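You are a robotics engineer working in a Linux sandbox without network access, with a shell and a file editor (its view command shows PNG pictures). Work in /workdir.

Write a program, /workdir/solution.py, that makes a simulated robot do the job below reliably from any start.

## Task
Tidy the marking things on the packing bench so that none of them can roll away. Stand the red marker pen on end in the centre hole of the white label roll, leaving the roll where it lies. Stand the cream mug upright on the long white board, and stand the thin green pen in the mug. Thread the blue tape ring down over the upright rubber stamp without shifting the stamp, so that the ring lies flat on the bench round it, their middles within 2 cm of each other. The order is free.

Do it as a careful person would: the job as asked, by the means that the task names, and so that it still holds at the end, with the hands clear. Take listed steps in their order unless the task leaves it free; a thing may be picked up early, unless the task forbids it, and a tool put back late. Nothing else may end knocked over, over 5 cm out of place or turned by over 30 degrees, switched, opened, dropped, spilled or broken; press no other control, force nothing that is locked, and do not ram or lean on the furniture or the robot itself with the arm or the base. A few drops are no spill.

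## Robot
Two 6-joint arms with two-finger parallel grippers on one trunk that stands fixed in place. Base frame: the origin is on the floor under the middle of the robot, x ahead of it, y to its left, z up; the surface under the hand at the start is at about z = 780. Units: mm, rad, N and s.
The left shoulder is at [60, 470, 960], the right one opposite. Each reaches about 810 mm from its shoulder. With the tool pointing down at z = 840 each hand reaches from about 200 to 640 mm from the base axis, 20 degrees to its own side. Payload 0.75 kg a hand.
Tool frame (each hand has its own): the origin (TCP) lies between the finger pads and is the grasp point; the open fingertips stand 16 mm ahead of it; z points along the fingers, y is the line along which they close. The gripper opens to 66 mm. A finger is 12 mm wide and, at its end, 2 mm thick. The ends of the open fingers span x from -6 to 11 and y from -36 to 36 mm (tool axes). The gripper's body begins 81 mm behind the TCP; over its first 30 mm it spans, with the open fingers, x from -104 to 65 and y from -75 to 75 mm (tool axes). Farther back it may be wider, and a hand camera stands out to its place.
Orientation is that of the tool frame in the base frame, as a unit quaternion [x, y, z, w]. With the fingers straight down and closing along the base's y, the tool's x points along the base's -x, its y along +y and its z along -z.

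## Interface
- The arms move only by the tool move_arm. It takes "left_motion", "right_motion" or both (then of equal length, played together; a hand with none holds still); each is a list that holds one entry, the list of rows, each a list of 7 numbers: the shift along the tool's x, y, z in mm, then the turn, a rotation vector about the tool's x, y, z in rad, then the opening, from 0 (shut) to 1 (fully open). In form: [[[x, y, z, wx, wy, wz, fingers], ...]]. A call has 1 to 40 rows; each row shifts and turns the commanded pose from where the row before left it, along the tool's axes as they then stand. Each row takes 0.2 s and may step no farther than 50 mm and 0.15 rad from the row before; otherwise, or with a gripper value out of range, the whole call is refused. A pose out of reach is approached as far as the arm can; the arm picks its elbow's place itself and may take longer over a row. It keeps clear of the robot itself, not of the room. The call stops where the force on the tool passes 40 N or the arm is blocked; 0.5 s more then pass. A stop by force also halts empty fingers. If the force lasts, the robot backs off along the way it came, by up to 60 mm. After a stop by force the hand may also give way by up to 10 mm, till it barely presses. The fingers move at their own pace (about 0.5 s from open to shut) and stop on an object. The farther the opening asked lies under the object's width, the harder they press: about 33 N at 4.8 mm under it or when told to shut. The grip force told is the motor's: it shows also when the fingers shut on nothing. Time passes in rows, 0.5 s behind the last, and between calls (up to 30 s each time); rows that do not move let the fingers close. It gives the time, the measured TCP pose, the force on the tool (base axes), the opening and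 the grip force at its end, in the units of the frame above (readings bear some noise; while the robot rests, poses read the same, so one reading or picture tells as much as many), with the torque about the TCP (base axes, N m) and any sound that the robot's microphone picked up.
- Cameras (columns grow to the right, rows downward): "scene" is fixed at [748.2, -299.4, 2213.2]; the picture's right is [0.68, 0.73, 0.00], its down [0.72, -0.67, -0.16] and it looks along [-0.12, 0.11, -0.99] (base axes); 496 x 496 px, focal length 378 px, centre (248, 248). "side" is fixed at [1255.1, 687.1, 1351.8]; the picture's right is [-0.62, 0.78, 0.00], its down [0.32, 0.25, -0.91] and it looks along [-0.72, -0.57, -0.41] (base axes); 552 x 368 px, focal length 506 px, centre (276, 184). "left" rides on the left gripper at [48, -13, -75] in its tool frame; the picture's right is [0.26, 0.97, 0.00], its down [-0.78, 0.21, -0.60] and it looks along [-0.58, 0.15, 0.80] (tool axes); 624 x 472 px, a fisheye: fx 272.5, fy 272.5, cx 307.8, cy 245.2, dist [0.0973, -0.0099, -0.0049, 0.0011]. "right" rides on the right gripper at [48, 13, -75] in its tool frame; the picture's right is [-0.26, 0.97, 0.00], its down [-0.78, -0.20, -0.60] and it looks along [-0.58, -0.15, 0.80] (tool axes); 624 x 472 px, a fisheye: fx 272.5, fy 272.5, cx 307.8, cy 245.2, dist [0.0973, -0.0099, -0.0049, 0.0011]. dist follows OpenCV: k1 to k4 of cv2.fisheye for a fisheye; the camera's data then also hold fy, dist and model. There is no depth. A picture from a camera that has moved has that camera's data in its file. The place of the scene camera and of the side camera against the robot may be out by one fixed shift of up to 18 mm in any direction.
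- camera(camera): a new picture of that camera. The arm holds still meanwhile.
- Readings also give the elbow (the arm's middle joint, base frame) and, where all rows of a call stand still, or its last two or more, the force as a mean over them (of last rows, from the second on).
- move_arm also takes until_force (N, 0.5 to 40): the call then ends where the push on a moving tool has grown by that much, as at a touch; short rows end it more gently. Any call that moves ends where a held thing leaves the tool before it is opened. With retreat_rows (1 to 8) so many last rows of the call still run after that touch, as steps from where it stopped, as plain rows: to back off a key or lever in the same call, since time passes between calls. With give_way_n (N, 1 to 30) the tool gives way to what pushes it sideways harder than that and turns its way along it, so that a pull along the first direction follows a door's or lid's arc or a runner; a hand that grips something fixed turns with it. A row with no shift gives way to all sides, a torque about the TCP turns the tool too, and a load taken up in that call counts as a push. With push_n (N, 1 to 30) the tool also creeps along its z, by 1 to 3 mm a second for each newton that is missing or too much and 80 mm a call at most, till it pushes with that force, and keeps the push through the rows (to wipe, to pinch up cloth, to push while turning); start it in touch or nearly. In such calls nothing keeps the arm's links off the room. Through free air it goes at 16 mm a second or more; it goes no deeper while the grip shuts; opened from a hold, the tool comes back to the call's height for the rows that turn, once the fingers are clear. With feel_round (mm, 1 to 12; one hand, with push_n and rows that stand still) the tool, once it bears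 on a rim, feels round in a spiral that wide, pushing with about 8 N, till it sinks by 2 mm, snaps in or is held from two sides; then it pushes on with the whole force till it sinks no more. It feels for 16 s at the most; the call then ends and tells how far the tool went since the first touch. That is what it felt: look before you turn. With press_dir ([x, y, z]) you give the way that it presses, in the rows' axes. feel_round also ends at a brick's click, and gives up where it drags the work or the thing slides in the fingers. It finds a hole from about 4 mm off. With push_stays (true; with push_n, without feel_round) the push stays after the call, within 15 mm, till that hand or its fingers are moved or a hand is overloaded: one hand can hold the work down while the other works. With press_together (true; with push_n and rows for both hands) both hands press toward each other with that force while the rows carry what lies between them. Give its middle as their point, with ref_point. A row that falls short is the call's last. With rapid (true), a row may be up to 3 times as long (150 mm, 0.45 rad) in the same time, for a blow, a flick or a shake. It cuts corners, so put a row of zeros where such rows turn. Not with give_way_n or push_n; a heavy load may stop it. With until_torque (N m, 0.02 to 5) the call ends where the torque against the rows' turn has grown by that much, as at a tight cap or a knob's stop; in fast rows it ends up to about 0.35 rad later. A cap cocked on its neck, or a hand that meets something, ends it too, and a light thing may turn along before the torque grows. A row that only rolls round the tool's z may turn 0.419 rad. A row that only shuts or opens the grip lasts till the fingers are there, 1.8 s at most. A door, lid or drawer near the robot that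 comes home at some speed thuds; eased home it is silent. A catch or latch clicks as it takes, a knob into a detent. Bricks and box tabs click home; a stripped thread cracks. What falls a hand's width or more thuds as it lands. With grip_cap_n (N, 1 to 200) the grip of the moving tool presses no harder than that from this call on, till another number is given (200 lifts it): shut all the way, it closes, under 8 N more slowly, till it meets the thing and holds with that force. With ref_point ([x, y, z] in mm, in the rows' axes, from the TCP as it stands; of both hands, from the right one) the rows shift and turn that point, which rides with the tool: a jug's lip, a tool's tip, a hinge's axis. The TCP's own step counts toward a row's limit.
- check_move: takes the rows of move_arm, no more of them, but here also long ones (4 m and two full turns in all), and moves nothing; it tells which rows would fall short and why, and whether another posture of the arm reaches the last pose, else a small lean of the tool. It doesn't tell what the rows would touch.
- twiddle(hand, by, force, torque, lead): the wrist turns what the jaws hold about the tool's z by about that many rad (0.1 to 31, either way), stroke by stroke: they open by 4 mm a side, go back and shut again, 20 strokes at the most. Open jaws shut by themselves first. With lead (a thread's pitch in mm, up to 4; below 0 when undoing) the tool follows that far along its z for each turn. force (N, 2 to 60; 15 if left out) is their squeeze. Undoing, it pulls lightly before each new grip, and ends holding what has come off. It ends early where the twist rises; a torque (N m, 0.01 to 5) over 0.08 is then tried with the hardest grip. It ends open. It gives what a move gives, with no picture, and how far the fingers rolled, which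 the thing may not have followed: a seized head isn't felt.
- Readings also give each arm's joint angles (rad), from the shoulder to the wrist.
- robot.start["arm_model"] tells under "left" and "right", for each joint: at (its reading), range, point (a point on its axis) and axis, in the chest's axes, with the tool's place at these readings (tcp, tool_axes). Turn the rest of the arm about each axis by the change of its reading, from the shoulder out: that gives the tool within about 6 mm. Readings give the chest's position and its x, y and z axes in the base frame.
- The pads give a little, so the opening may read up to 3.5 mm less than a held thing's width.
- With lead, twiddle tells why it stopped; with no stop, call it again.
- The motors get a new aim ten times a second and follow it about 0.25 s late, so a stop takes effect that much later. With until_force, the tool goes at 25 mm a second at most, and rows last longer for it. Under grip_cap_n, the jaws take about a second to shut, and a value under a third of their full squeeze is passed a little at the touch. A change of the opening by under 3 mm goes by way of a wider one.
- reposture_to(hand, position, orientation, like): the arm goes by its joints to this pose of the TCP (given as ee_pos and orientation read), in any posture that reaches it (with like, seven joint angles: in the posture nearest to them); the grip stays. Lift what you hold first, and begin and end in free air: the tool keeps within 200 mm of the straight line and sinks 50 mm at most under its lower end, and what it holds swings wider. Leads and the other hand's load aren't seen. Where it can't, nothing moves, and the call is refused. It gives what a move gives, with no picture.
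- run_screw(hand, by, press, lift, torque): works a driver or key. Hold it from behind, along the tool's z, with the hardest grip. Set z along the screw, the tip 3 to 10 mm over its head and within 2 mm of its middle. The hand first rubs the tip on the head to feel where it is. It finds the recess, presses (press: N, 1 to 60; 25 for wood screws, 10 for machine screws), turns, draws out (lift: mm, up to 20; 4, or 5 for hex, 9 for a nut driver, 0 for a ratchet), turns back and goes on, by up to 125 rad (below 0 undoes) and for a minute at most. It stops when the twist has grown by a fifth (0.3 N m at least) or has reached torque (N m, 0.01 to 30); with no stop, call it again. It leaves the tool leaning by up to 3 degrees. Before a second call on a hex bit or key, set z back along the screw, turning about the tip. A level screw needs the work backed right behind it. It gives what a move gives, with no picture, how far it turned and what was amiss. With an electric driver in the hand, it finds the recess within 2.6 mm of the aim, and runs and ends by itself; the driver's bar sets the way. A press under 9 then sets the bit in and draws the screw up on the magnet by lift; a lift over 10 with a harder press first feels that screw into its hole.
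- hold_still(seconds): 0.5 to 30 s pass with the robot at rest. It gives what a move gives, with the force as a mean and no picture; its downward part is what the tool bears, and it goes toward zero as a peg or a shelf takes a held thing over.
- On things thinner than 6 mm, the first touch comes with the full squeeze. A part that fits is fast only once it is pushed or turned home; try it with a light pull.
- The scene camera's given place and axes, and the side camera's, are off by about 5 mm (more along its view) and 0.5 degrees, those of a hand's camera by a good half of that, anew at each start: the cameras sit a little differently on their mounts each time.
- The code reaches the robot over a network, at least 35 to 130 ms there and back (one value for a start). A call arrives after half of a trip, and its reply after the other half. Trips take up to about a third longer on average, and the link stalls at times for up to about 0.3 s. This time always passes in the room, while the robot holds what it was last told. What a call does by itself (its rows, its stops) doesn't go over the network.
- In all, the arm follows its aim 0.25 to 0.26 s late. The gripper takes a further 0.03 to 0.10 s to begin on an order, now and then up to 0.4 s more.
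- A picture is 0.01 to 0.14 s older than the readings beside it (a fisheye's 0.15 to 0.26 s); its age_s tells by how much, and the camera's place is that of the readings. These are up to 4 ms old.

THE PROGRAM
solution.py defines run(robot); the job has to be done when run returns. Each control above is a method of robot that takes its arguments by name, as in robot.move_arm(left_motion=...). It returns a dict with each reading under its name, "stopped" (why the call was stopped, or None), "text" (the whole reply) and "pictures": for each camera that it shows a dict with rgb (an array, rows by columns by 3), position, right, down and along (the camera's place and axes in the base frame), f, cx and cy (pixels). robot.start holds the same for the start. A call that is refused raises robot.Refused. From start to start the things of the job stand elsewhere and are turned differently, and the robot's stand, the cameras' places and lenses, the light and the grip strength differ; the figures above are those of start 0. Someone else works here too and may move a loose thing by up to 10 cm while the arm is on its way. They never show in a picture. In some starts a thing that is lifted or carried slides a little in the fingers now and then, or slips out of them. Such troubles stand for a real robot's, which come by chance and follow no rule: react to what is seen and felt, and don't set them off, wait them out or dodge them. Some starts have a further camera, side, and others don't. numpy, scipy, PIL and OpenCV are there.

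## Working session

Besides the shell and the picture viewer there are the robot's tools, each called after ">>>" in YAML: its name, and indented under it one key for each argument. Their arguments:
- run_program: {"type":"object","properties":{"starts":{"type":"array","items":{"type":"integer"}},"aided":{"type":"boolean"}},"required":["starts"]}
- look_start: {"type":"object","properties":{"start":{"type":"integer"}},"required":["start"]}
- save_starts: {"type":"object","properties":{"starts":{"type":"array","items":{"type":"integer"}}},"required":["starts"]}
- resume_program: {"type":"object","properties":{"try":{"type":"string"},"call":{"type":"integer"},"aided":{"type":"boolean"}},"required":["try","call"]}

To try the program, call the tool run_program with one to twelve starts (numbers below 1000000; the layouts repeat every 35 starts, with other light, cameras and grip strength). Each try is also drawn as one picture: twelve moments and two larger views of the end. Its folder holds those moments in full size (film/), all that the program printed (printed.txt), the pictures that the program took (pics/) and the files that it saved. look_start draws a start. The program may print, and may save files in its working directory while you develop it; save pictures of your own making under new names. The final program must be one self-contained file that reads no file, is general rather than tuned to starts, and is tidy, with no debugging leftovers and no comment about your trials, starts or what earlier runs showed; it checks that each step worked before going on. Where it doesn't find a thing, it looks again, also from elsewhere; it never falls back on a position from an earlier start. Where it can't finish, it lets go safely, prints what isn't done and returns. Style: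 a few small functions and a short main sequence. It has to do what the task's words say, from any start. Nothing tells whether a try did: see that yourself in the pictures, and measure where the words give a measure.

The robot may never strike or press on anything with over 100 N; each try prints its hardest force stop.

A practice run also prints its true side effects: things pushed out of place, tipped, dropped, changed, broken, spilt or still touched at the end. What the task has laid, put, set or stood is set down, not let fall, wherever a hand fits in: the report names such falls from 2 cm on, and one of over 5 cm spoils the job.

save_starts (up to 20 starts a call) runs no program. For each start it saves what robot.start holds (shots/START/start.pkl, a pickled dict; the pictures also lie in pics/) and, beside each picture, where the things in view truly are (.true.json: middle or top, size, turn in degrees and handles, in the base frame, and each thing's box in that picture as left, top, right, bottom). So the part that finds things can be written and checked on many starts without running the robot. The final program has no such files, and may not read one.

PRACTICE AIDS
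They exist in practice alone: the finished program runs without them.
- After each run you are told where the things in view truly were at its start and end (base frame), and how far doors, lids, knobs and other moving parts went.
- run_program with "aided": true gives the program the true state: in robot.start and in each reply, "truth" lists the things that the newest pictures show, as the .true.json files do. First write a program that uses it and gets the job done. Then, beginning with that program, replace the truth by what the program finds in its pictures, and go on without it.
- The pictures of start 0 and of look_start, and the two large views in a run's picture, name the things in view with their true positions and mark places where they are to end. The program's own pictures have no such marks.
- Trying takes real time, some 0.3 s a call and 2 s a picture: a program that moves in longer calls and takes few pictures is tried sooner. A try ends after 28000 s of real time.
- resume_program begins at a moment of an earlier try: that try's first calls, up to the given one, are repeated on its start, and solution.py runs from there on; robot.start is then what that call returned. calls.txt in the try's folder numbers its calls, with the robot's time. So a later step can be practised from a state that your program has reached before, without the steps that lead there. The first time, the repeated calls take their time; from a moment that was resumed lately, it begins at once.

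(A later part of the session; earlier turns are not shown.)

View /workdir/view/a.png

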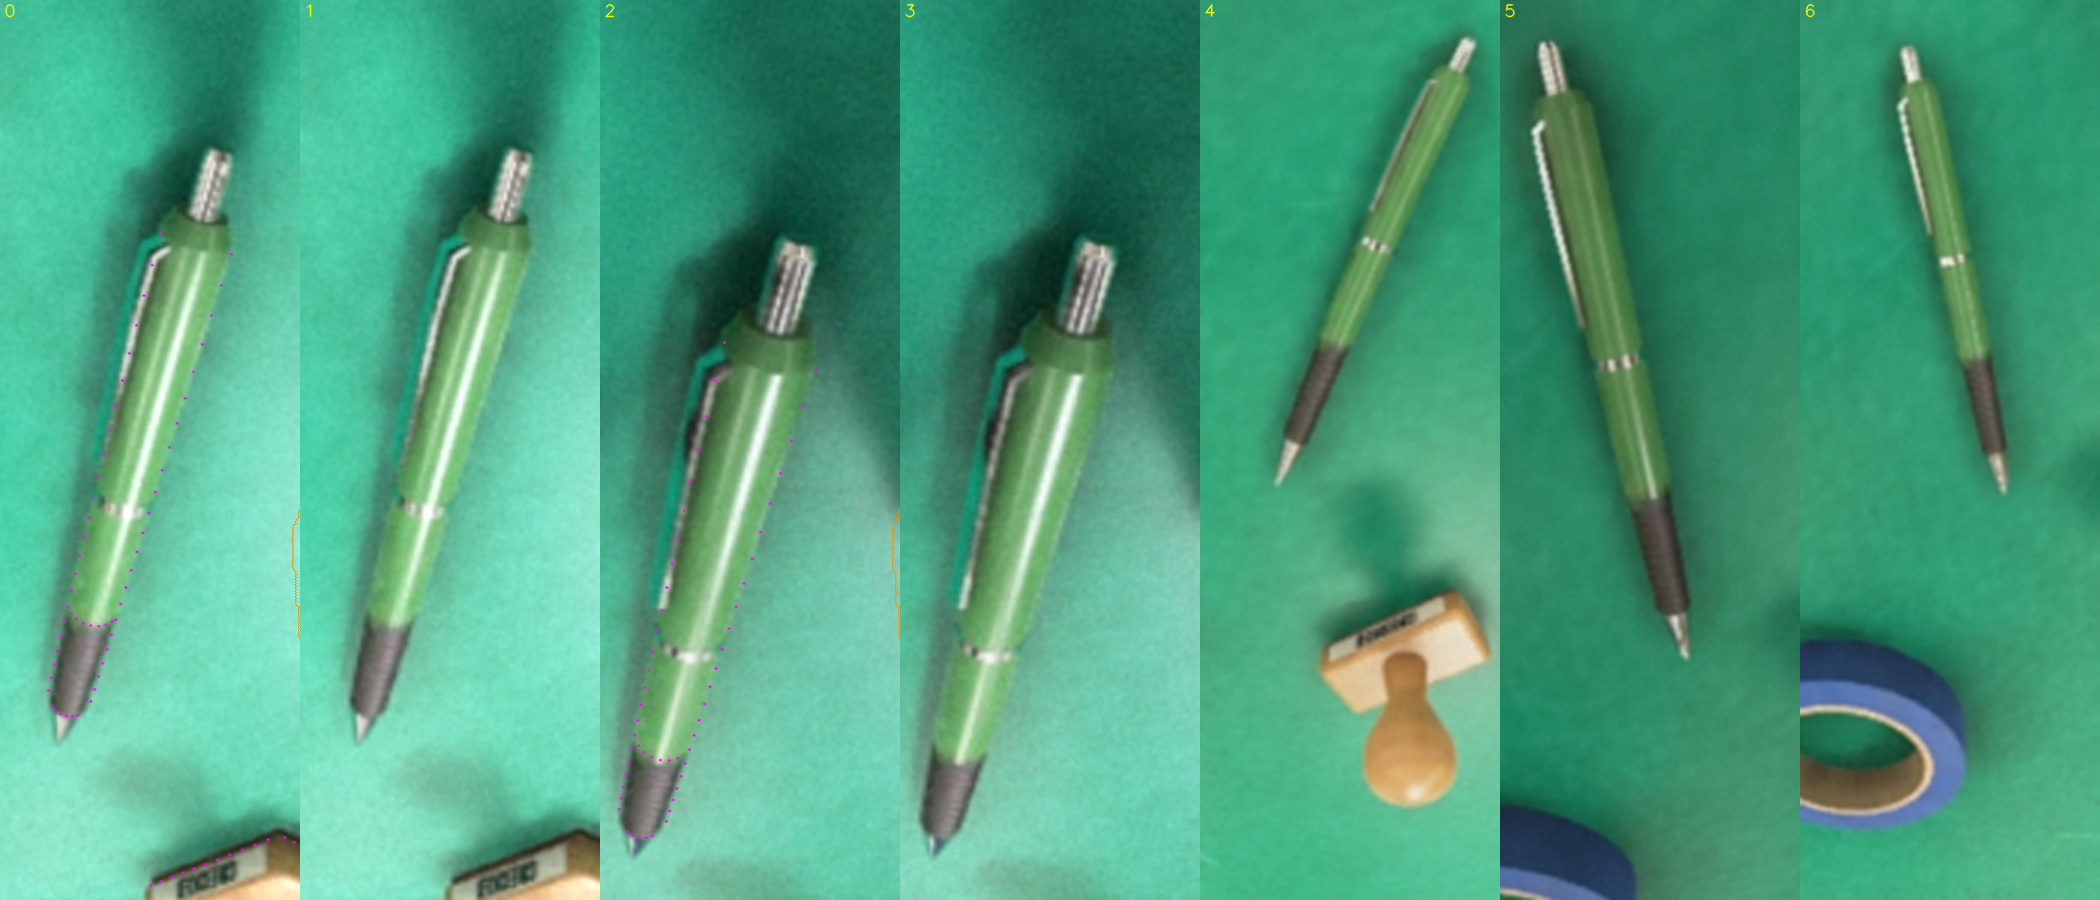

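```bash
cd /workdir && ls && ls src dev runs && wc -l src/*.py && cat build.sh && cat src/a_geom.py src/b_shapes.py
```

```text
build.sh
dev
pics
runs
shots
solution.py
src
start0
view
dev:
dims.py
errm.py
fing.py
fing2.py
fit_003_start0.pkl
fit_003_start35.pkl
fr.py
fr2.py
fr3.py
kin.py
lib.py
mont.py
rl.py
shape.py
summ.py
sysid.py
t_diag.py
t_plan.py
t_start.py
tail.py
views.pkl
vis0.py

runs:
002_start0
003_start0
003_start35
004_start0
004_start10
005_start2
005_start9

src:
a_geom.py
b_shapes.py
c_view.py
d_map.py
e_arm.py
f_plan.py
g_work.py
  125 src/a_geom.py
  157 src/b_shapes.py
  149 src/c_view.py
  155 src/d_map.py
   60 src/e_arm.py
  101 src/f_plan.py
  173 src/g_work.py
  920 total
#!/bin/bash
cd /workdir; cat src/[a-z]_*.py > solution.py; [ "$1" = final ] || cat dev/tail.py >> solution.py; python3 -c "import ast;ast.parse(open('/workdir/solution.py').read())"; wc -l solution.py
"""Tidy the packing bench: mug on the board, pen in the mug, tape round the stamp, marker in the roll.

The things are found by fitting their outlines to the pictures. One Kalman filter holds their poses
together with the errors of the arms and cameras, so that every look also calibrates the robot.
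Poses are 4 x 4 matrices; lengths are in mm and angles in rad.
"""
import copy
from collections import namedtuple

import cv2
import numpy as np
from numpy.linalg import inv, norm
from scipy.ndimage import maximum_filter1d, uniform_filter1d
from scipy.spatial.transform import Rotation

BENCH_Z = 780.0
X, Y, Z = np.eye(3)


class Trouble(Exception):
    """A step did not work out."""


# ---------------------------------------------------------------- geometry

def unit(v):
    return v / (norm(v, axis=-1, keepdims=True) + 1e-12)


def dot(a, b):
    return np.sum(a * b, axis=-1)


def norm_by(covariance, v):
    return np.sqrt(v @ np.linalg.solve(covariance, v))


def ramp(value, zero, one):
    return np.clip((value - zero) / (one - zero), 0, 1)


def frame(position=(0, 0, 0), axes=np.eye(3)):
    """A pose, or a stack of poses, from positions and rotation matrices."""
    position = np.asarray(position, float)
    pose = np.zeros(np.broadcast_shapes(position.shape[:-1], axes.shape[:-2]) + (4, 4))
    pose[..., :3, :3], pose[..., :3, 3], pose[..., 3, 3] = axes, position, 1
    return pose


def turn(axis, angle):
    vectors = np.asarray(angle, float)[..., None] * axis
    return frame(axes=Rotation.from_rotvec(vectors.reshape(-1, 3)).as_matrix().reshape(vectors.shape + (3,)))


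def twist(step):
    return frame(step[:3], Rotation.from_rotvec(step[3:6]).as_matrix())


def step_between(a, b):
    """The shift and rotation vector that lead from pose a to pose b, in the axes of a."""
    change = inv(a) @ b
    return np.r_[change[:3, 3], Rotation.from_matrix(change[:3, :3]).as_rotvec()]


def apply(pose, points):
    return np.atleast_2d(points) @ np.swapaxes(pose[..., :3, :3], -1, -2) + pose[..., None, :3, 3]


def raised(pose, height):
    return frame(np.multiply.outer(height, Z)) @ pose


def around(count):
    return np.arange(count) * 2 * np.pi / count


def circle(radius, z, count):
    return np.c_[radius * np.cos(around(count)), radius * np.sin(around(count)), np.full(count, z)]


def grid(*values):
    return np.stack(np.meshgrid(*values, indexing="ij"), -1).reshape(-1, len(values)).astype(float)


# ---------------------------------------------------------------- the arm's build

UPPER_ARM, FOREARM, WRIST_TO_TCP, ELBOW_OFFSET = 305.85, 300.0, 199.8, 0.1958
# The joints' working ranges, which leave out a straight elbow and a straight wrist.
JOINT_LOW = np.array([-1.6, -1.2, 0.37, -3.0, 0.17, -3.0])
JOINT_HIGH = np.array([1.6, 1.2, 2.8, 3.0, 2.15, 3.0])
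FULL_OPENING = 66.0
FINGERS_DOWN = turn(Y, np.pi)
# Cross-sections of a finger from tip to root: z, then the span in x and in y (counted from its pad).
FINGER = np.array([[15, -1.5, 7.5, 0, 2.5], [-43, -23, 21, 4, 23], [-53, -27, 27, 6, 27],
                   [-61, -24, 20, 7, 27], [-81, -24, 20, 7, 27]], float)


def forward(shoulder, q):
    """The tool's pose at the joint angles q, and how far each joint lifts the TCP per rad."""
    base, upper, fore, roll, pitch, spin = turn(np.array([Z, Y, Y, Z, Y, Z]), q + [0, ELBOW_OFFSET, q[1], 0, 0, 0])
    elbow = shoulder + (base @ upper)[:3, 2] * UPPER_ARM
    wrist = frame(elbow) @ base @ fore @ frame(Z * FOREARM) @ roll
    tool = wrist @ pitch @ spin @ frame(Z * WRIST_TO_TCP)
    axes = [Z, base[:3, 1], base[:3, 1], wrist[:3, 2], wrist[:3, 1], tool[:3, 2]]
    pivots = [shoulder, shoulder, elbow] + 3 * [wrist[:3, 3]]
    return tool, np.cross(axes, tool[:3, 3] - pivots)[:, 2]


def inverse(shoulder, pose):
    """The joint angles, elbow up, for a pose or a stack of poses; out of reach the arm is stretched towards it."""
    wrist = pose[..., :3, 3] - pose[..., :3, 2] * WRIST_TO_TCP - shoulder
    span = np.clip(norm(wrist, axis=-1), 50, UPPER_ARM + FOREARM - 2.5)
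    swing, slope = np.arctan2(wrist[..., 1], wrist[..., 0]), np.arccos(unit(wrist)[..., 2])
    upper = slope - np.arccos((UPPER_ARM ** 2 + span ** 2 - FOREARM ** 2) / (2 * UPPER_ARM * span)) - ELBOW_OFFSET
    fore = slope + np.arccos((FOREARM ** 2 + span ** 2 - UPPER_ARM ** 2) / (2 * FOREARM * span))
    rest = turn(Y, -np.nan_to_num(fore)) @ turn(Z, -swing) @ pose
    return np.stack([swing, upper, fore - upper, np.arctan2(rest[..., 1, 2], rest[..., 0, 2]),
                     np.arccos(np.clip(rest[..., 2, 2], -1, 1)), np.arctan2(rest[..., 2, 1], -rest[..., 2, 0])], -1)


def finger_corners(sections, width, side):
    return np.array([[(x, side * (y + width / 2), z) for x in (x0, x1) for y in (y0, y1)]
                     for z, x0, x1, y0, y1 in sections])


# ---------------------------------------------------------------- the things' shapes

# Colour weights that give a higher value inside an edge than outside it.
LIGHT, RED, BLUE, BROWN, DULL, DARK = np.array(
    [[1, -0.2, 0], [0.8, -0.8, 0], [0, -1, 1], [0.8, 0, -0.8], [0.4, -0.3, -0.8], [-0.5, -0.5, 0]])
FINGER_LINES = [((-2.5, 0.1, 11.5), (-12, 2.7, -14), (-1, -1, 0)), ((7.6, 3.5, 12), (13.5, 12.5, -14), (1, 1, 0)),
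                ((0, 0, 14.4), (6, 0, 14.6), (0, -1, 0))]


def edge(points, tangents, outward, colour):
    """Rows of edge points: position, tangent, outward direction and colour weights."""
    return np.hstack(np.broadcast_arrays(points, tangents, outward, colour))


def ring(radius, z, colour, count=48):
    spokes = circle(1, 0, count)
    return edge(circle(radius, z, count), np.cross(Z, spokes), spokes, colour)


def rim(eye, radius, z, up, colour, count=48):
    """The part of a cylinder's upper (up = 1) or lower (up = -1) edge that lies on its outline."""
    rows = ring(radius, z, colour, count)
    on_outline = (dot(rows[:, 6:9], eye - rows[:, :3]) > 0) != (up * (eye[2] - z) > 0)
    rows[:, 8] = up
    return rows[on_outline]


def band(eye, radius, z, up, colour):
    """The visible part of a change of colour round a rod."""
    rows = ring(radius, z, colour, 20)
    facing = dot(rows[:, 6:9], unit(eye - rows[:, :3])) > 0.3
    rows[:, 6:9] = up * Z
    return rows[facing]


def flanks(eye, line, radius, colour):
    """Both sides of a round bar that follows a line of points."""
    tangents = unit(np.gradient(line, axis=0))
    to_eye = eye - line - tangents * dot(eye - line, tangents)[:, None]
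    lean = np.minimum(radius / (norm(to_eye, axis=1, keepdims=True) + 1e-9), 1)
    sides = [unit(to_eye) * lean + side * np.cross(tangents, unit(to_eye)) * np.sqrt(1 - lean ** 2) for side in (1, -1)]
    return np.vstack([edge(line + radius * out, tangents, out, colour)[lean[:, 0] < 0.8] for out in sides])


def shaft(eye, radius, low, high, colour):
    return flanks(eye, np.linspace(low * Z, high * Z, 2 + int(high - low) // 5), radius, colour)


def dome(eye, radius, z, colour):
    """The outline of the upper part of a ball."""
    towards, lean = unit(eye - z * Z), radius / norm(eye - z * Z)
    across = unit(np.cross(towards, Z + 1e-3 * X))
    spokes = circle(1, 0, 32) @ [across, np.cross(towards, across), towards]
    normals = spokes * np.sqrt(max(1 - lean ** 2, 0)) + towards * lean
    return edge(z * Z + radius * normals, np.cross(towards, spokes), normals, colour)[normals[:, 2] > -0.3]


def block(eye, half_x, half_y, low, high, colour):
    """The level edges of a box that lie on its outline."""
    rows = []
    for out, depth, length in ((X, half_x, half_y), (-X, half_x, half_y), (Y, half_y, half_x), (-Y, half_y, half_x)):
        tangent, (z, up) = np.cross(Z, out), (low, -Z) if out @ eye > depth else (high, Z)
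        line = np.linspace(-0.85, 0.85, int(2 * length ** 0.5))[:, None] * length * tangent
        rows.append(edge(out * depth + z * Z + line, tangent, out + up, colour))
    return np.vstack(rows)


def drum(eye, radius, low, high, colour):
    return np.vstack([rim(eye, radius, low, -1, colour), rim(eye, radius, high, 1, colour),
                      shaft(eye, radius, low + 4, high - 4, colour)])


def finger_edges(width):
    """The straight edges that outline both fingers near their tips."""
    rows = []
    for start, end, out in FINGER_LINES:
        for side in ([1, 1, 1], [1, -1, 1]):
            line = (np.linspace(start, end, 10) + Y * width / 2) * side
            rows.append(edge(line, unit(line[1] - line[0]), np.multiply(out, side), DARK))
    return np.vstack(rows)


def tube(inner, outer, low, high):
    """A solid round the z axis, as the function that gives the signed distance of points from it."""
    def distance(p):
        radius = np.hypot(p[..., 0], p[..., 1])
        across = np.maximum(radius - outer, inner - radius) if inner else radius - outer
        return beyond(across, np.maximum(low - p[..., 2], p[..., 2] - high))
    return distance


def box(low, high):
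    return lambda p: beyond(*(np.maximum(low[i] - p[..., i], p[..., i] - high[i]) for i in range(3)))


def beyond(*gaps):
    return np.sqrt(sum(np.maximum(gap, 0) ** 2 for gap in gaps)) + np.minimum(np.maximum.reduce(gaps), 0)


def halo(radius, low, high):
    """Points just outside the outline of a standing cylinder that is seen from its +x side."""
    points = circle(radius, high, 12)
    points[points[:, 0] > 1, 2] = low
    return points


# outline: eye position -> edge rows. solids: for clearance and for what hides what.
# colours: (colour, points on the thing) for the search. border: points that show the bench, with x towards the eye.
# rest: how it lies on the bench. turns: in how many headings it is sought. symmetry: its order about z.
# berth: at this distance from the first of its coloured points there is mostly bench.
Shape = namedtuple("Shape", "outline solids colours border rest turns symmetry berth thickness", defaults=[0])
HANDLE = np.array([[39 + 33 * np.cos(a), 0, 54 + 29 * np.sin(a)] for a in np.linspace(-1.2, 1.2, 9)])
SHAPES = {
    "tape": Shape(
        lambda eye: [drum(eye, 56, 0, 25, BLUE), ring(41.1, 25, BROWN), ring(37.8, 25, DARK, 24)],
        [tube(38, 56, 0, 25)], [("blue", circle(49, 25, 16))], halo(66, 0, 25), frame(), 24, 72, 45, 20),
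    "roll": Shape(
        lambda eye: [drum(eye, 43.1, 0, 42.3, LIGHT), ring(14.4, 42.3, BROWN, 24), ring(12.2, 42.3, DARK, 24)],
        [tube(12.4, 43, 0, 42)], [("pale", circle(31, 42, 12)), ("shade", [[0, 0, 42]])],
        halo(53, 0, 42), frame(), 1, 72, 75),
    "stamp": Shape(
        lambda eye: [dome(eye, 16, 61.3, LIGHT), block(eye, 30.9, 15.2, 4.3, 16, LIGHT)],
        [box((-31, -16, 0), (31, 16, 18)), tube(0, 10, 18, 48), lambda p: norm(p - 61.3 * Z, axis=-1) - 16],
        [("wood", [[0, 0, 62], [0, 0, 35]]), ("wood", grid([-23, 0, 23], [-7, 7], [15]))],
        np.r_[halo(42, 0, 62), grid([0], [-36, 36], [62])], frame(), 12, 2, 55),
    "marker": Shape(
        lambda eye: [shaft(eye, 8.6, -55, 17, LIGHT), shaft(eye, 8.9, 26, 60, RED), shaft(eye, 8.5, -66, -60, RED),
                     rim(eye, 8.2, -67.5, -1, RED, 20), rim(eye, 6, 67.5, 1, RED, 10),
                     band(eye, 8.6, -58.7, 1, RED), band(eye, 8.6, 19.7, -1, DARK)],
        [tube(0, 9, -67.5, 67.5)],
        [("red", grid([0], [0], [45, 32, 58])), ("pale", grid([0], [0], [-48, -35, -20, -5, 10]))],
        np.r_[grid([0], [-17, 17], [-55, -25, 5, 35, 60]), grid([0], [0], [-82, 82])],
        frame(8.8 * Z) @ turn(Y, np.pi / 2), 72, 1, 30, 17),
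    "mug": Shape(
        lambda eye: [drum(eye, 39, 4, 94, LIGHT), ring(35, 94, DARK, 24), flanks(eye, HANDLE, 5.5, LIGHT)],
        [tube(35, 39, 0, 95), tube(0, 39, 0, 7), box((39, -6, 20), (77, 6, 88))],
        [("cream", np.r_[circle(36, 94, 12), HANDLE[2:8]]), ("thing", np.r_[circle(22, 94, 4), circle(28, 10, 8)])],
        halo(50, 0, 95), frame(), 6, 1, 100, 8),
    "board": Shape(
        lambda eye: [block(eye, 70.8, 185.3, 0, 15.5, LIGHT)],
        [box((-71, -186, 0), (71, 186, 16))], [("pale", grid([0, -55, 55], [0, -170, -85, 85, 170], [16]))],
        np.r_[grid([-92, 92], np.linspace(-170, 170, 7), [8]), grid([-50, 0, 50], [-208, 208], [8])], frame(), 48, 2, 170),
    "pen": Shape(
        lambda eye: [shaft(eye, 5, -56, 52, DULL), rim(eye, 4, -61.5, -1, DULL, 10),
                     band(eye, 5, 20.7, -1, DARK), band(eye, 4.5, 54, 1, DARK)],
        [tube(0, 5.5, -71, 71)],
        [("black", grid([0], [0], [38, 27, 49])), ("olive", grid([0], [0], [-55, -44, -33, -22, -2, 7, 16]))],
        np.r_[grid([0], [-14, 14], [-55, -30, -5, 20, 45]), grid([0], [0], [-84, 84])],
        frame(5 * Z) @ turn(Y, np.pi / 2), 72, 1, 18, 10),
}


def distance_to(name, pose, points):
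    local = apply(inv(pose), points)
    return np.minimum.reduce([solid(local) for solid in SHAPES[name].solids])
```

```bash
cd /workdir && cat src/c_view.py src/d_map.py
```

```text
# ---------------------------------------------------------------- seeing

Fit = namedtuple("Fit", "pose information pull quality good")


def sample(image, pixels):
    """The image's values at pixel positions in an array of any shape; zero outside the image."""
    flat = pixels.reshape(-1, 2).astype(np.float32)
    rows = np.resize(flat, (len(flat) // 1024 + 1, 1024, 2))
    values = cv2.remap(image, rows, None, cv2.INTER_LINEAR).reshape((-1,) + image.shape[2:])
    return values[:len(flat)].reshape(pixels.shape[:-1] + image.shape[2:])


def camera_pose(picture):
    axes = np.transpose([picture["right"], picture["down"], picture["along"]])
    return frame(picture["position"], Rotation.from_matrix(axes).as_matrix())


def colour_maps(rgb):
    """How well each pixel fits each colour, judged against the green of the bench around it."""
    r, g, b = np.moveaxis(cv2.GaussianBlur(rgb, (0, 0), 0.5), 2, 0)
    top = np.maximum.reduce([r, g, b]) + 20
    teal = ((g + b) / 2 - r) / top
    green = ((teal > 0.15) & (b < g + 5) & (b > 0.55 * g)).astype(np.float32) + 1e-4
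    usual_teal, usual_g, usual_b = (cv2.blur(v * green, (41, 41)) / cv2.blur(green, (41, 41)) for v in (teal, g, b))
    light = np.average(g, weights=green)
    blue, red = ramp((b - g) / top, 0.06, 0.18), ramp((r - g) / top, 0.25, 0.4)
    bench = ramp(teal / np.maximum(usual_teal, 0.15), 0.4, 0.75) * (1 - blue)
    warm = ramp((r - g) / top, 0.05, 0.11) * ramp((r - b) / top, 0.18, 0.28)
    plain = (1 - bench) * (1 - blue) * (1 - red)
    dull = ramp(teal / np.maximum(usual_teal, 0.15), 0.85, 0.55) * ramp(b / (usual_b + 1), 1.2, 0.95) * (1 - warm)
    maps = dict(bench=bench, thing=plain, blue=blue, red=red, wood=warm * (1 - red),
                pale=plain * (1 - warm) * ramp(r / light, 0.65, 0.9), cream=plain * ramp(r / light, 0.5, 0.8),
                shade=(1 - bench) * ramp(b / light, 0.9, 0.65), olive=dull * ramp((g - r) / top, 0.03, 0.15),
                black=dull * ramp(g / (usual_g + 1), 0.9, 0.55))
    return {name: value.astype(np.float32) for name, value in maps.items()}


class View:
    """One picture, with the camera's pose as it was read and the part that the fingers leave free."""

    def __init__(self, camera, picture):
        self.camera, self.picture = camera, picture
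        self.rgb = picture["rgb"].astype(np.float32)
        self.colours = colour_maps(self.rgb)
        self.read_pose = camera_pose(picture)
        self.free = np.ones(self.rgb.shape[:2], np.float32)

    def project(self, points):
        """The pixels of points given in the camera's frame."""
        picture, radius = self.picture, np.hypot(points[..., 0], points[..., 1]) + 1e-9
        angle = np.minimum(np.arctan2(radius, points[..., 2]), 1.5)
        if picture.get("model") == "fisheye":
            spread = angle * np.polyval([*picture["dist"][::-1], 1], angle ** 2)
        else:
            spread = np.tan(angle)
        focal = [picture["f"], picture.get("fy", picture["f"])]
        return points[..., :2] * (spread / radius)[..., None] * focal + [picture["cx"] - 0.5, picture["cy"] - 0.5]

    def hide_fingers(self, tool, width):
        """Mask the fingers, given the tool's pose in the camera's frame, and the fisheye's dark corners."""
        rows, columns = np.indices(self.free.shape)
        lens_edge = self.project(np.array([np.tan(1.08), 0, 1]))[0] - self.picture["cx"]
        self.free[np.hypot(columns - self.picture["cx"], rows - self.picture["cy"]) > lens_edge] = 0
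        sections = np.vstack([np.linspace(a, b, 5) for a, b in zip(FINGER, FINGER[1:])])
        for side in (1, -1):
            pixels = self.project(apply(tool, finger_corners(sections, width, side))).astype(np.int32)
            for pair in zip(pixels, pixels[1:]):
                cv2.fillConvexPoly(self.free, cv2.convexHull(np.vstack(pair)), 0)
        self.free = cv2.erode(self.free, np.ones((9, 9)))

    def agreement(self, colour, points, hidden=0.6):
        pixels = self.project(points)
        free = sample(self.free, pixels)
        return np.mean(free * sample(self.colours[colour], pixels) + (1 - free) * hidden, axis=-1)

    def likeness(self, name, poses):
        """How well the colours fit the thing at each of these poses in the camera's frame, from 0 to 1."""
        shape, eyes = SHAPES[name], inv(poses)[..., :3, 3]
        facing = poses if name == "board" else poses @ turn(Z, np.arctan2(eyes[..., 1], eyes[..., 0]))
        inside = [self.agreement(colour, apply(poses, points)) for colour, points in shape.colours]
        border = self.agreement("bench", apply(facing, shape.border))
        return np.prod(0.1 + 0.9 * np.array(inside), axis=0) * border ** (4 if name == "pen" else 1.5)

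    def search(self, name, camera):
        """The few poses on the bench at which the colours fit the thing best."""
        shape, to_camera = SHAPES[name], inv(camera)
        colour, points = shape.colours[0]
        key, pitch = apply(shape.rest, points)[0], 3 + shape.berth ** 2 / 2000
        spots = grid(np.arange(170, 1000, pitch), np.arange(-700, 750, pitch), [BENCH_Z + key[2]])
        spots = spots[unit(camera[:3, 3] - spots)[:, 2] > 0.3]
        spots = spots[self.agreement(colour, apply(to_camera, spots)[:, None], hidden=0) > 0.5]
        spots = spots[self.agreement("bench", apply(to_camera, spots[:, None] + circle(shape.berth, -key[2] / 2, 12))) > 0.45]
        if not len(spots):
            return []
        poses = np.array([frame(spots) @ heading @ frame(-key) for heading in turn(Z, around(shape.turns))])
        poses = np.vstack([row[self.agreement(colour, apply(to_camera @ row @ shape.rest, points)) > 0.55] for row in poses])
        scores = np.r_[self.likeness(name, to_camera @ poses @ shape.rest)] if len(poses) else np.zeros(1)
        found = []
        while len(found) < 5 and scores.max() > 0.02:
            best = poses[scores.argmax()]
            scores[norm(poses[..., :3, 3] - best[:3, 3], axis=-1) < 20] = 0
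            nearby = frame(grid([-3, 0, 3], [-3, 0, 3], [0]))[:, None] @ best @ turn(Z, around(72)) @ shape.rest
            fits = self.likeness(name, to_camera @ nearby.reshape(-1, 4, 4))
            found.append((fits.max(), nearby.reshape(-1, 4, 4)[fits.argmax()]))
        return [pose for score, pose in sorted(found, key=lambda entry: -entry[0])[:3] if score > 0.15]

    def match(self, pose, rows, reach):
        """Seek each edge point along its normal: offsets in pixels, their slopes by a twist, and which were found."""
        points = rows[:, :3]
        pixels = self.project(apply(pose, points))
        slopes = np.stack([self.project(apply(pose, points + 0.01 * axis)) - pixels for axis in (X, Y, Z)], -1) * 100
        normals = unit(dot(slopes, rows[:, None, 3:6]))[:, ::-1] * [1, -1]
        normals *= np.sign(dot(normals, dot(slopes, rows[:, None, 6:9])))[:, None]
        steps = np.arange(-reach - 1.5, reach + 1.6, 0.5)
        line = pixels[:, None] + normals[:, None] * steps[:, None]
        values, steps = dot(sample(self.rgb, line), rows[:, None, 9:]), steps[2:-2]
        free = sample(self.free, line) > 0.99
        drops = (values[:, :-4] - values[:, 4:]) * (free[:, :-4] & free[:, 4:])
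        before, here, after = drops[:, :-2], drops[:, 1:-1], drops[:, 2:]
        peaks = np.where((here >= before) & (here > after), here, 0)
        best = np.arange(len(rows)), np.argmax(peaks * np.exp(-0.5 * (steps[1:-1] / reach) ** 2), axis=1)
        fine = (after - before)[best] / (2 * np.abs(2 * here - before - after)[best] + 1e-6)
        pull = np.einsum("ij,ijk->ik", normals, slopes)
        return steps[1:-1][best[1]] + 0.5 * np.clip(fine, -1, 1), np.c_[pull, np.cross(points, pull)], peaks[best] > 12

    def fit(self, outline, expected, covariance, start=None):
        """Fit an outline to the picture's edges, drawn towards the expected pose by its covariance."""
        pose, prior, bloom = expected if start is None else start, inv(covariance), 0.0
        scale = self.picture["f"] / norm(pose[:3, 3])
        narrowing = [1, 1, 0.7, 0.45, 0.3, 0, 0] if start is None else [0, 0, 0]
        for reach in np.maximum(min(9 * scale, 16) * np.array(narrowing), 2.5):
            rows, share = outline(pose)
            if share < 0.2:
                return Fit(pose, None, None, 0.0, False)
            offsets, slopes, found = self.match(pose, rows, reach)
            # The seventh unknown is how far bright things bloom into dark ones.
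            slopes = np.c_[slopes, np.sign(rows[:, 9:].sum(axis=1).round(3))]
            misses = offsets - bloom * slopes[:, 6]
            weights = found * min(scale, 1) * (5 / reach) ** 2 / (1 + (3 * misses / reach) ** 2) ** 2
            information = slopes.T @ (weights[:, None] * slopes) + np.diag([0] * 6 + [8.0])
            pull = slopes.T @ (weights * offsets) + np.r_[prior @ step_between(pose, expected), 0]
            step = np.linalg.solve(information + np.pad(prior, (0, 1)), pull)
            pose, bloom = pose @ twist(step), step[6]
        information = information[:6, :6] - np.outer(information[6, :6], information[6, :6]) / information[6, 6]
        quality = np.mean(found & (np.abs(offsets - slopes @ step) < 0.9 + 0.2 * scale))
        return Fit(pose, information, prior @ step_between(expected, pose), quality, quality > 0.7 - 0.15 * share)


# ---------------------------------------------------------------- knowing where everything is

# Expected errors of an arm: camera mount, joint zeros, sag, joint play, shoulder place, and a rest that drifts as it moves.
MOUNT, ZEROS, SAG, PLAY, STAND, DRIFT = (slice(*span) for span in ((0, 6), (6, 12), (12, 18), (18, 24), (24, 27), (27, 33)))
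ARM_ERRORS = np.r_[[2.5] * 3, [0.005] * 3, 0.02, 0.015, 0.02, 0.05, 0.04, 0.04, [3e-5] * 6,
                   0.003, 0.001, 0.002, 0.006, 0.003, 0.006, [1.5] * 3, [0.9] * 3, [0.005] * 3]
SCENE_ERRORS = np.r_[12, 12, 15, [0.01] * 3]
ANYWHERE = (40, 40, 0.3, 0.003, 0.003, 0.3)
IN_HAND = (2.5, 2.5, 2.5, 0.05, 0.05, 0.05)
SURPRISE = 5.5


class Map:
    """A Kalman filter over the things' poses and the errors of the arms and the cameras."""

    def __init__(self, arms):
        errors = {"scene": SCENE_ERRORS, **{hand: ARM_ERRORS for hand in arms}, **{name: np.ones(6) for name in SHAPES}}
        ends = np.cumsum([len(block) for block in errors.values()])
        self.index = {name: np.arange(end - len(errors[name]), end) for name, end in zip(errors, ends)}
        self.state = np.zeros(ends[-1])
        self.covariance = np.diag(np.concatenate(list(errors.values())) ** 2)
        self.arms, self.anchors, self.holder = arms, {}, {}
        self.last_pose = {hand: arm.pose for hand, arm in arms.items()}

    def correction(self, hand, q, state=None):
        """The true tool pose in the frame of the tool as it is read at the joint angles q."""
        arm, errors = self.arms[hand], (self.state if state is None else state)[self.index[hand]]
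        read, lifts = forward(arm.shoulder, q)
        true, _ = forward(arm.shoulder + errors[STAND], q + errors[ZEROS] + errors[SAG] * lifts + errors[PLAY] * arm.play)
        return inv(read) @ true @ twist(errors[DRIFT])

    def tool(self, hand, state=None):
        return self.arms[hand].pose @ self.correction(hand, self.arms[hand].q, state)

    def camera(self, view, state=None):
        mount = twist((self.state if state is None else state)[self.index[view.camera][MOUNT]])
        if view.camera not in self.arms:
            return view.read_pose @ mount
        return self.tool(view.camera, state) @ self.arms[view.camera].mount @ mount

    def pose(self, name, state=None):
        pose = self.anchors[name] @ twist((self.state if state is None else state)[self.index[name]])
        return self.tool(self.holder[name], state) @ pose if name in self.holder else pose

    def resting(self, *but):
        """The poses of the known things that no hand holds."""
        return {name: self.pose(name) for name in self.anchors if name not in self.holder and name not in but}

    def loosen(self, index, keep, covariance):
        """Keep only a share of what is known of some states."""
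        self.state[index] *= keep
        self.covariance[index] *= keep
        self.covariance[:, index] *= keep
        self.covariance[np.ix_(index, index)] += (1 - keep ** 2) * covariance

    def drift(self, hand):
        """Forget the arm's unexplained errors by as much as it has moved since its last picture."""
        way = norm(step_between(self.last_pose[hand], self.arms[hand].pose) * [1, 1, 1, 200, 200, 200])
        self.loosen(self.index[hand][DRIFT], np.exp(-way / 400), np.diag(ARM_ERRORS[DRIFT] ** 2))
        self.last_pose[hand] = self.arms[hand].pose

    def assume(self, name, pose, errors, hand=None):
        """Start afresh with a thing at this pose, with errors along and about the base's axes."""
        self.holder.pop(name, None)
        self.anchors[name] = inv(self.tool(hand)) @ pose if hand else pose
        if hand:
            self.holder[name] = hand
        axes = np.kron(np.eye(2), pose[:3, :3])
        self.loosen(self.index[name], 0, axes.T @ np.diag(np.square(errors)) @ axes)

    def forget(self, name):
        self.anchors.pop(name, None)
        self.holder.pop(name, None)

    def expect(self, view, name, state):
        """A thing's pose in the camera's frame (with no name, the tool's), its slopes by the state, and its covariance."""
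        def seen(state):
            return inv(self.camera(view, state)) @ (self.pose(name, state) if name else self.tool(view.camera, state))
        pose, slopes = seen(state), np.zeros((6, len(state)))
        for i in np.r_[self.index[view.camera], self.index.get(name, slice(0))]:
            slopes[:, i] = step_between(pose, seen(state + 1e-7 * (np.arange(len(state)) == i))) * 1e7
        model_error = np.r_[[0.2 + 0.0015 * norm(pose[:3, 3])] * 3, [0.008] * 3]
        return pose, slopes, slopes @ self.covariance @ slopes.T + np.diag(model_error ** 2)

    def update(self, view, name, fit):
        state = self.state
        for _ in range(2):
            pose, slopes, covariance = self.expect(view, name, state)
            gain = self.covariance @ slopes.T @ inv(np.eye(6) + fit.information @ covariance)
            miss = step_between(fit.pose, pose) + slopes @ (self.state - state)
            state = self.state + gain @ (fit.pull - fit.information @ miss)
        self.covariance -= gain @ fit.information @ slopes @ self.covariance
        self.state, self.covariance = state, (self.covariance + self.covariance.T) / 2

    def outline(self, view, name):
        """A function that gives, for a pose, the thing's edge rows that nothing hides, and their share of all."""
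        others = {other: inv(self.camera(view)) @ self.pose(other) for other in self.anchors if other != name}

        def visible_edges(pose):
            rows = np.vstack(SHAPES[name].outline(inv(pose)[:3, 3]))
            points = apply(pose, rows[:, :3])
            lengths = np.linspace(3, np.minimum(norm(points, axis=1), 200), 60).T
            rays = points[:, None] - unit(points)[:, None] * lengths[..., None]
            visible = (sample(view.free, view.project(points)) > 0.99) & (distance_to(name, pose, rays).min(axis=1) > -1)
            for other, other_pose in others.items():
                if other != "board" and norm(other_pose[:3, 3] - pose[:3, 3]) < 220:
                    visible &= distance_to(other, other_pose, rays).min(axis=1) > 1
            return rows[visible], visible.mean()
        return visible_edges

    def track(self, view, name):
        """Confirm a thing near where it is expected, and learn from it."""
        expected, _, covariance = self.expect(view, name, self.state)
        fit = view.fit(self.outline(view, name), expected, covariance)
        if not fit.good or norm_by(covariance, step_between(expected, fit.pose)) > SURPRISE:
            return False
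        self.update(view, name, fit)
        return True

    def find(self, view, name):
        """Seek a resting thing anywhere in the picture; if it has moved, start afresh with it."""
        camera, shape, fits = self.camera(view), SHAPES[name], []
        for pose in view.search(name, camera):
            trial = copy.copy(self)
            trial.state, trial.covariance, trial.anchors = self.state.copy(), self.covariance.copy(), dict(self.anchors)
            trial.assume(name, pose, ANYWHERE)
            expected, _, covariance = trial.expect(view, name, trial.state)
            fit = view.fit(self.outline(view, name), expected, covariance)
            likeness = view.likeness(name, fit.pose)
            if fit.good and likeness > 0.25:
                fits.append((likeness * fit.quality, fit, trial))
        if not fits:
            return False
        _, fit, trial = max(fits, key=lambda entry: entry[0])
        if name in self.anchors:
            expected, _, covariance = self.expect(view, name, self.state)
            alike = fit.pose @ turn(Z, around(shape.symmetry))
            start = alike[norm(alike - expected, axis=(1, 2)).argmin()]
            if norm(start[:3, 3] - expected[:3, 3]) < 60:
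                near = view.fit(self.outline(view, name), expected, covariance, start)
                if near.quality > fit.quality - 0.08 and norm_by(covariance, step_between(expected, near.pose)) < SURPRISE:
                    self.update(view, name, near)
                    return True
        self.state, self.covariance, self.anchors = trial.state, trial.covariance, trial.anchors
        self.update(view, name, fit)
        return True

    def calibrate_mount(self, view, width):
        """Learn from the fingers' outline where the hand's camera really sits."""
        expected, _, covariance = self.expect(view, None, self.state)
        fit = view.fit(lambda pose: (finger_edges(width), 1.0), expected, covariance)
        if fit.good:
            self.update(view, None, fit)
```

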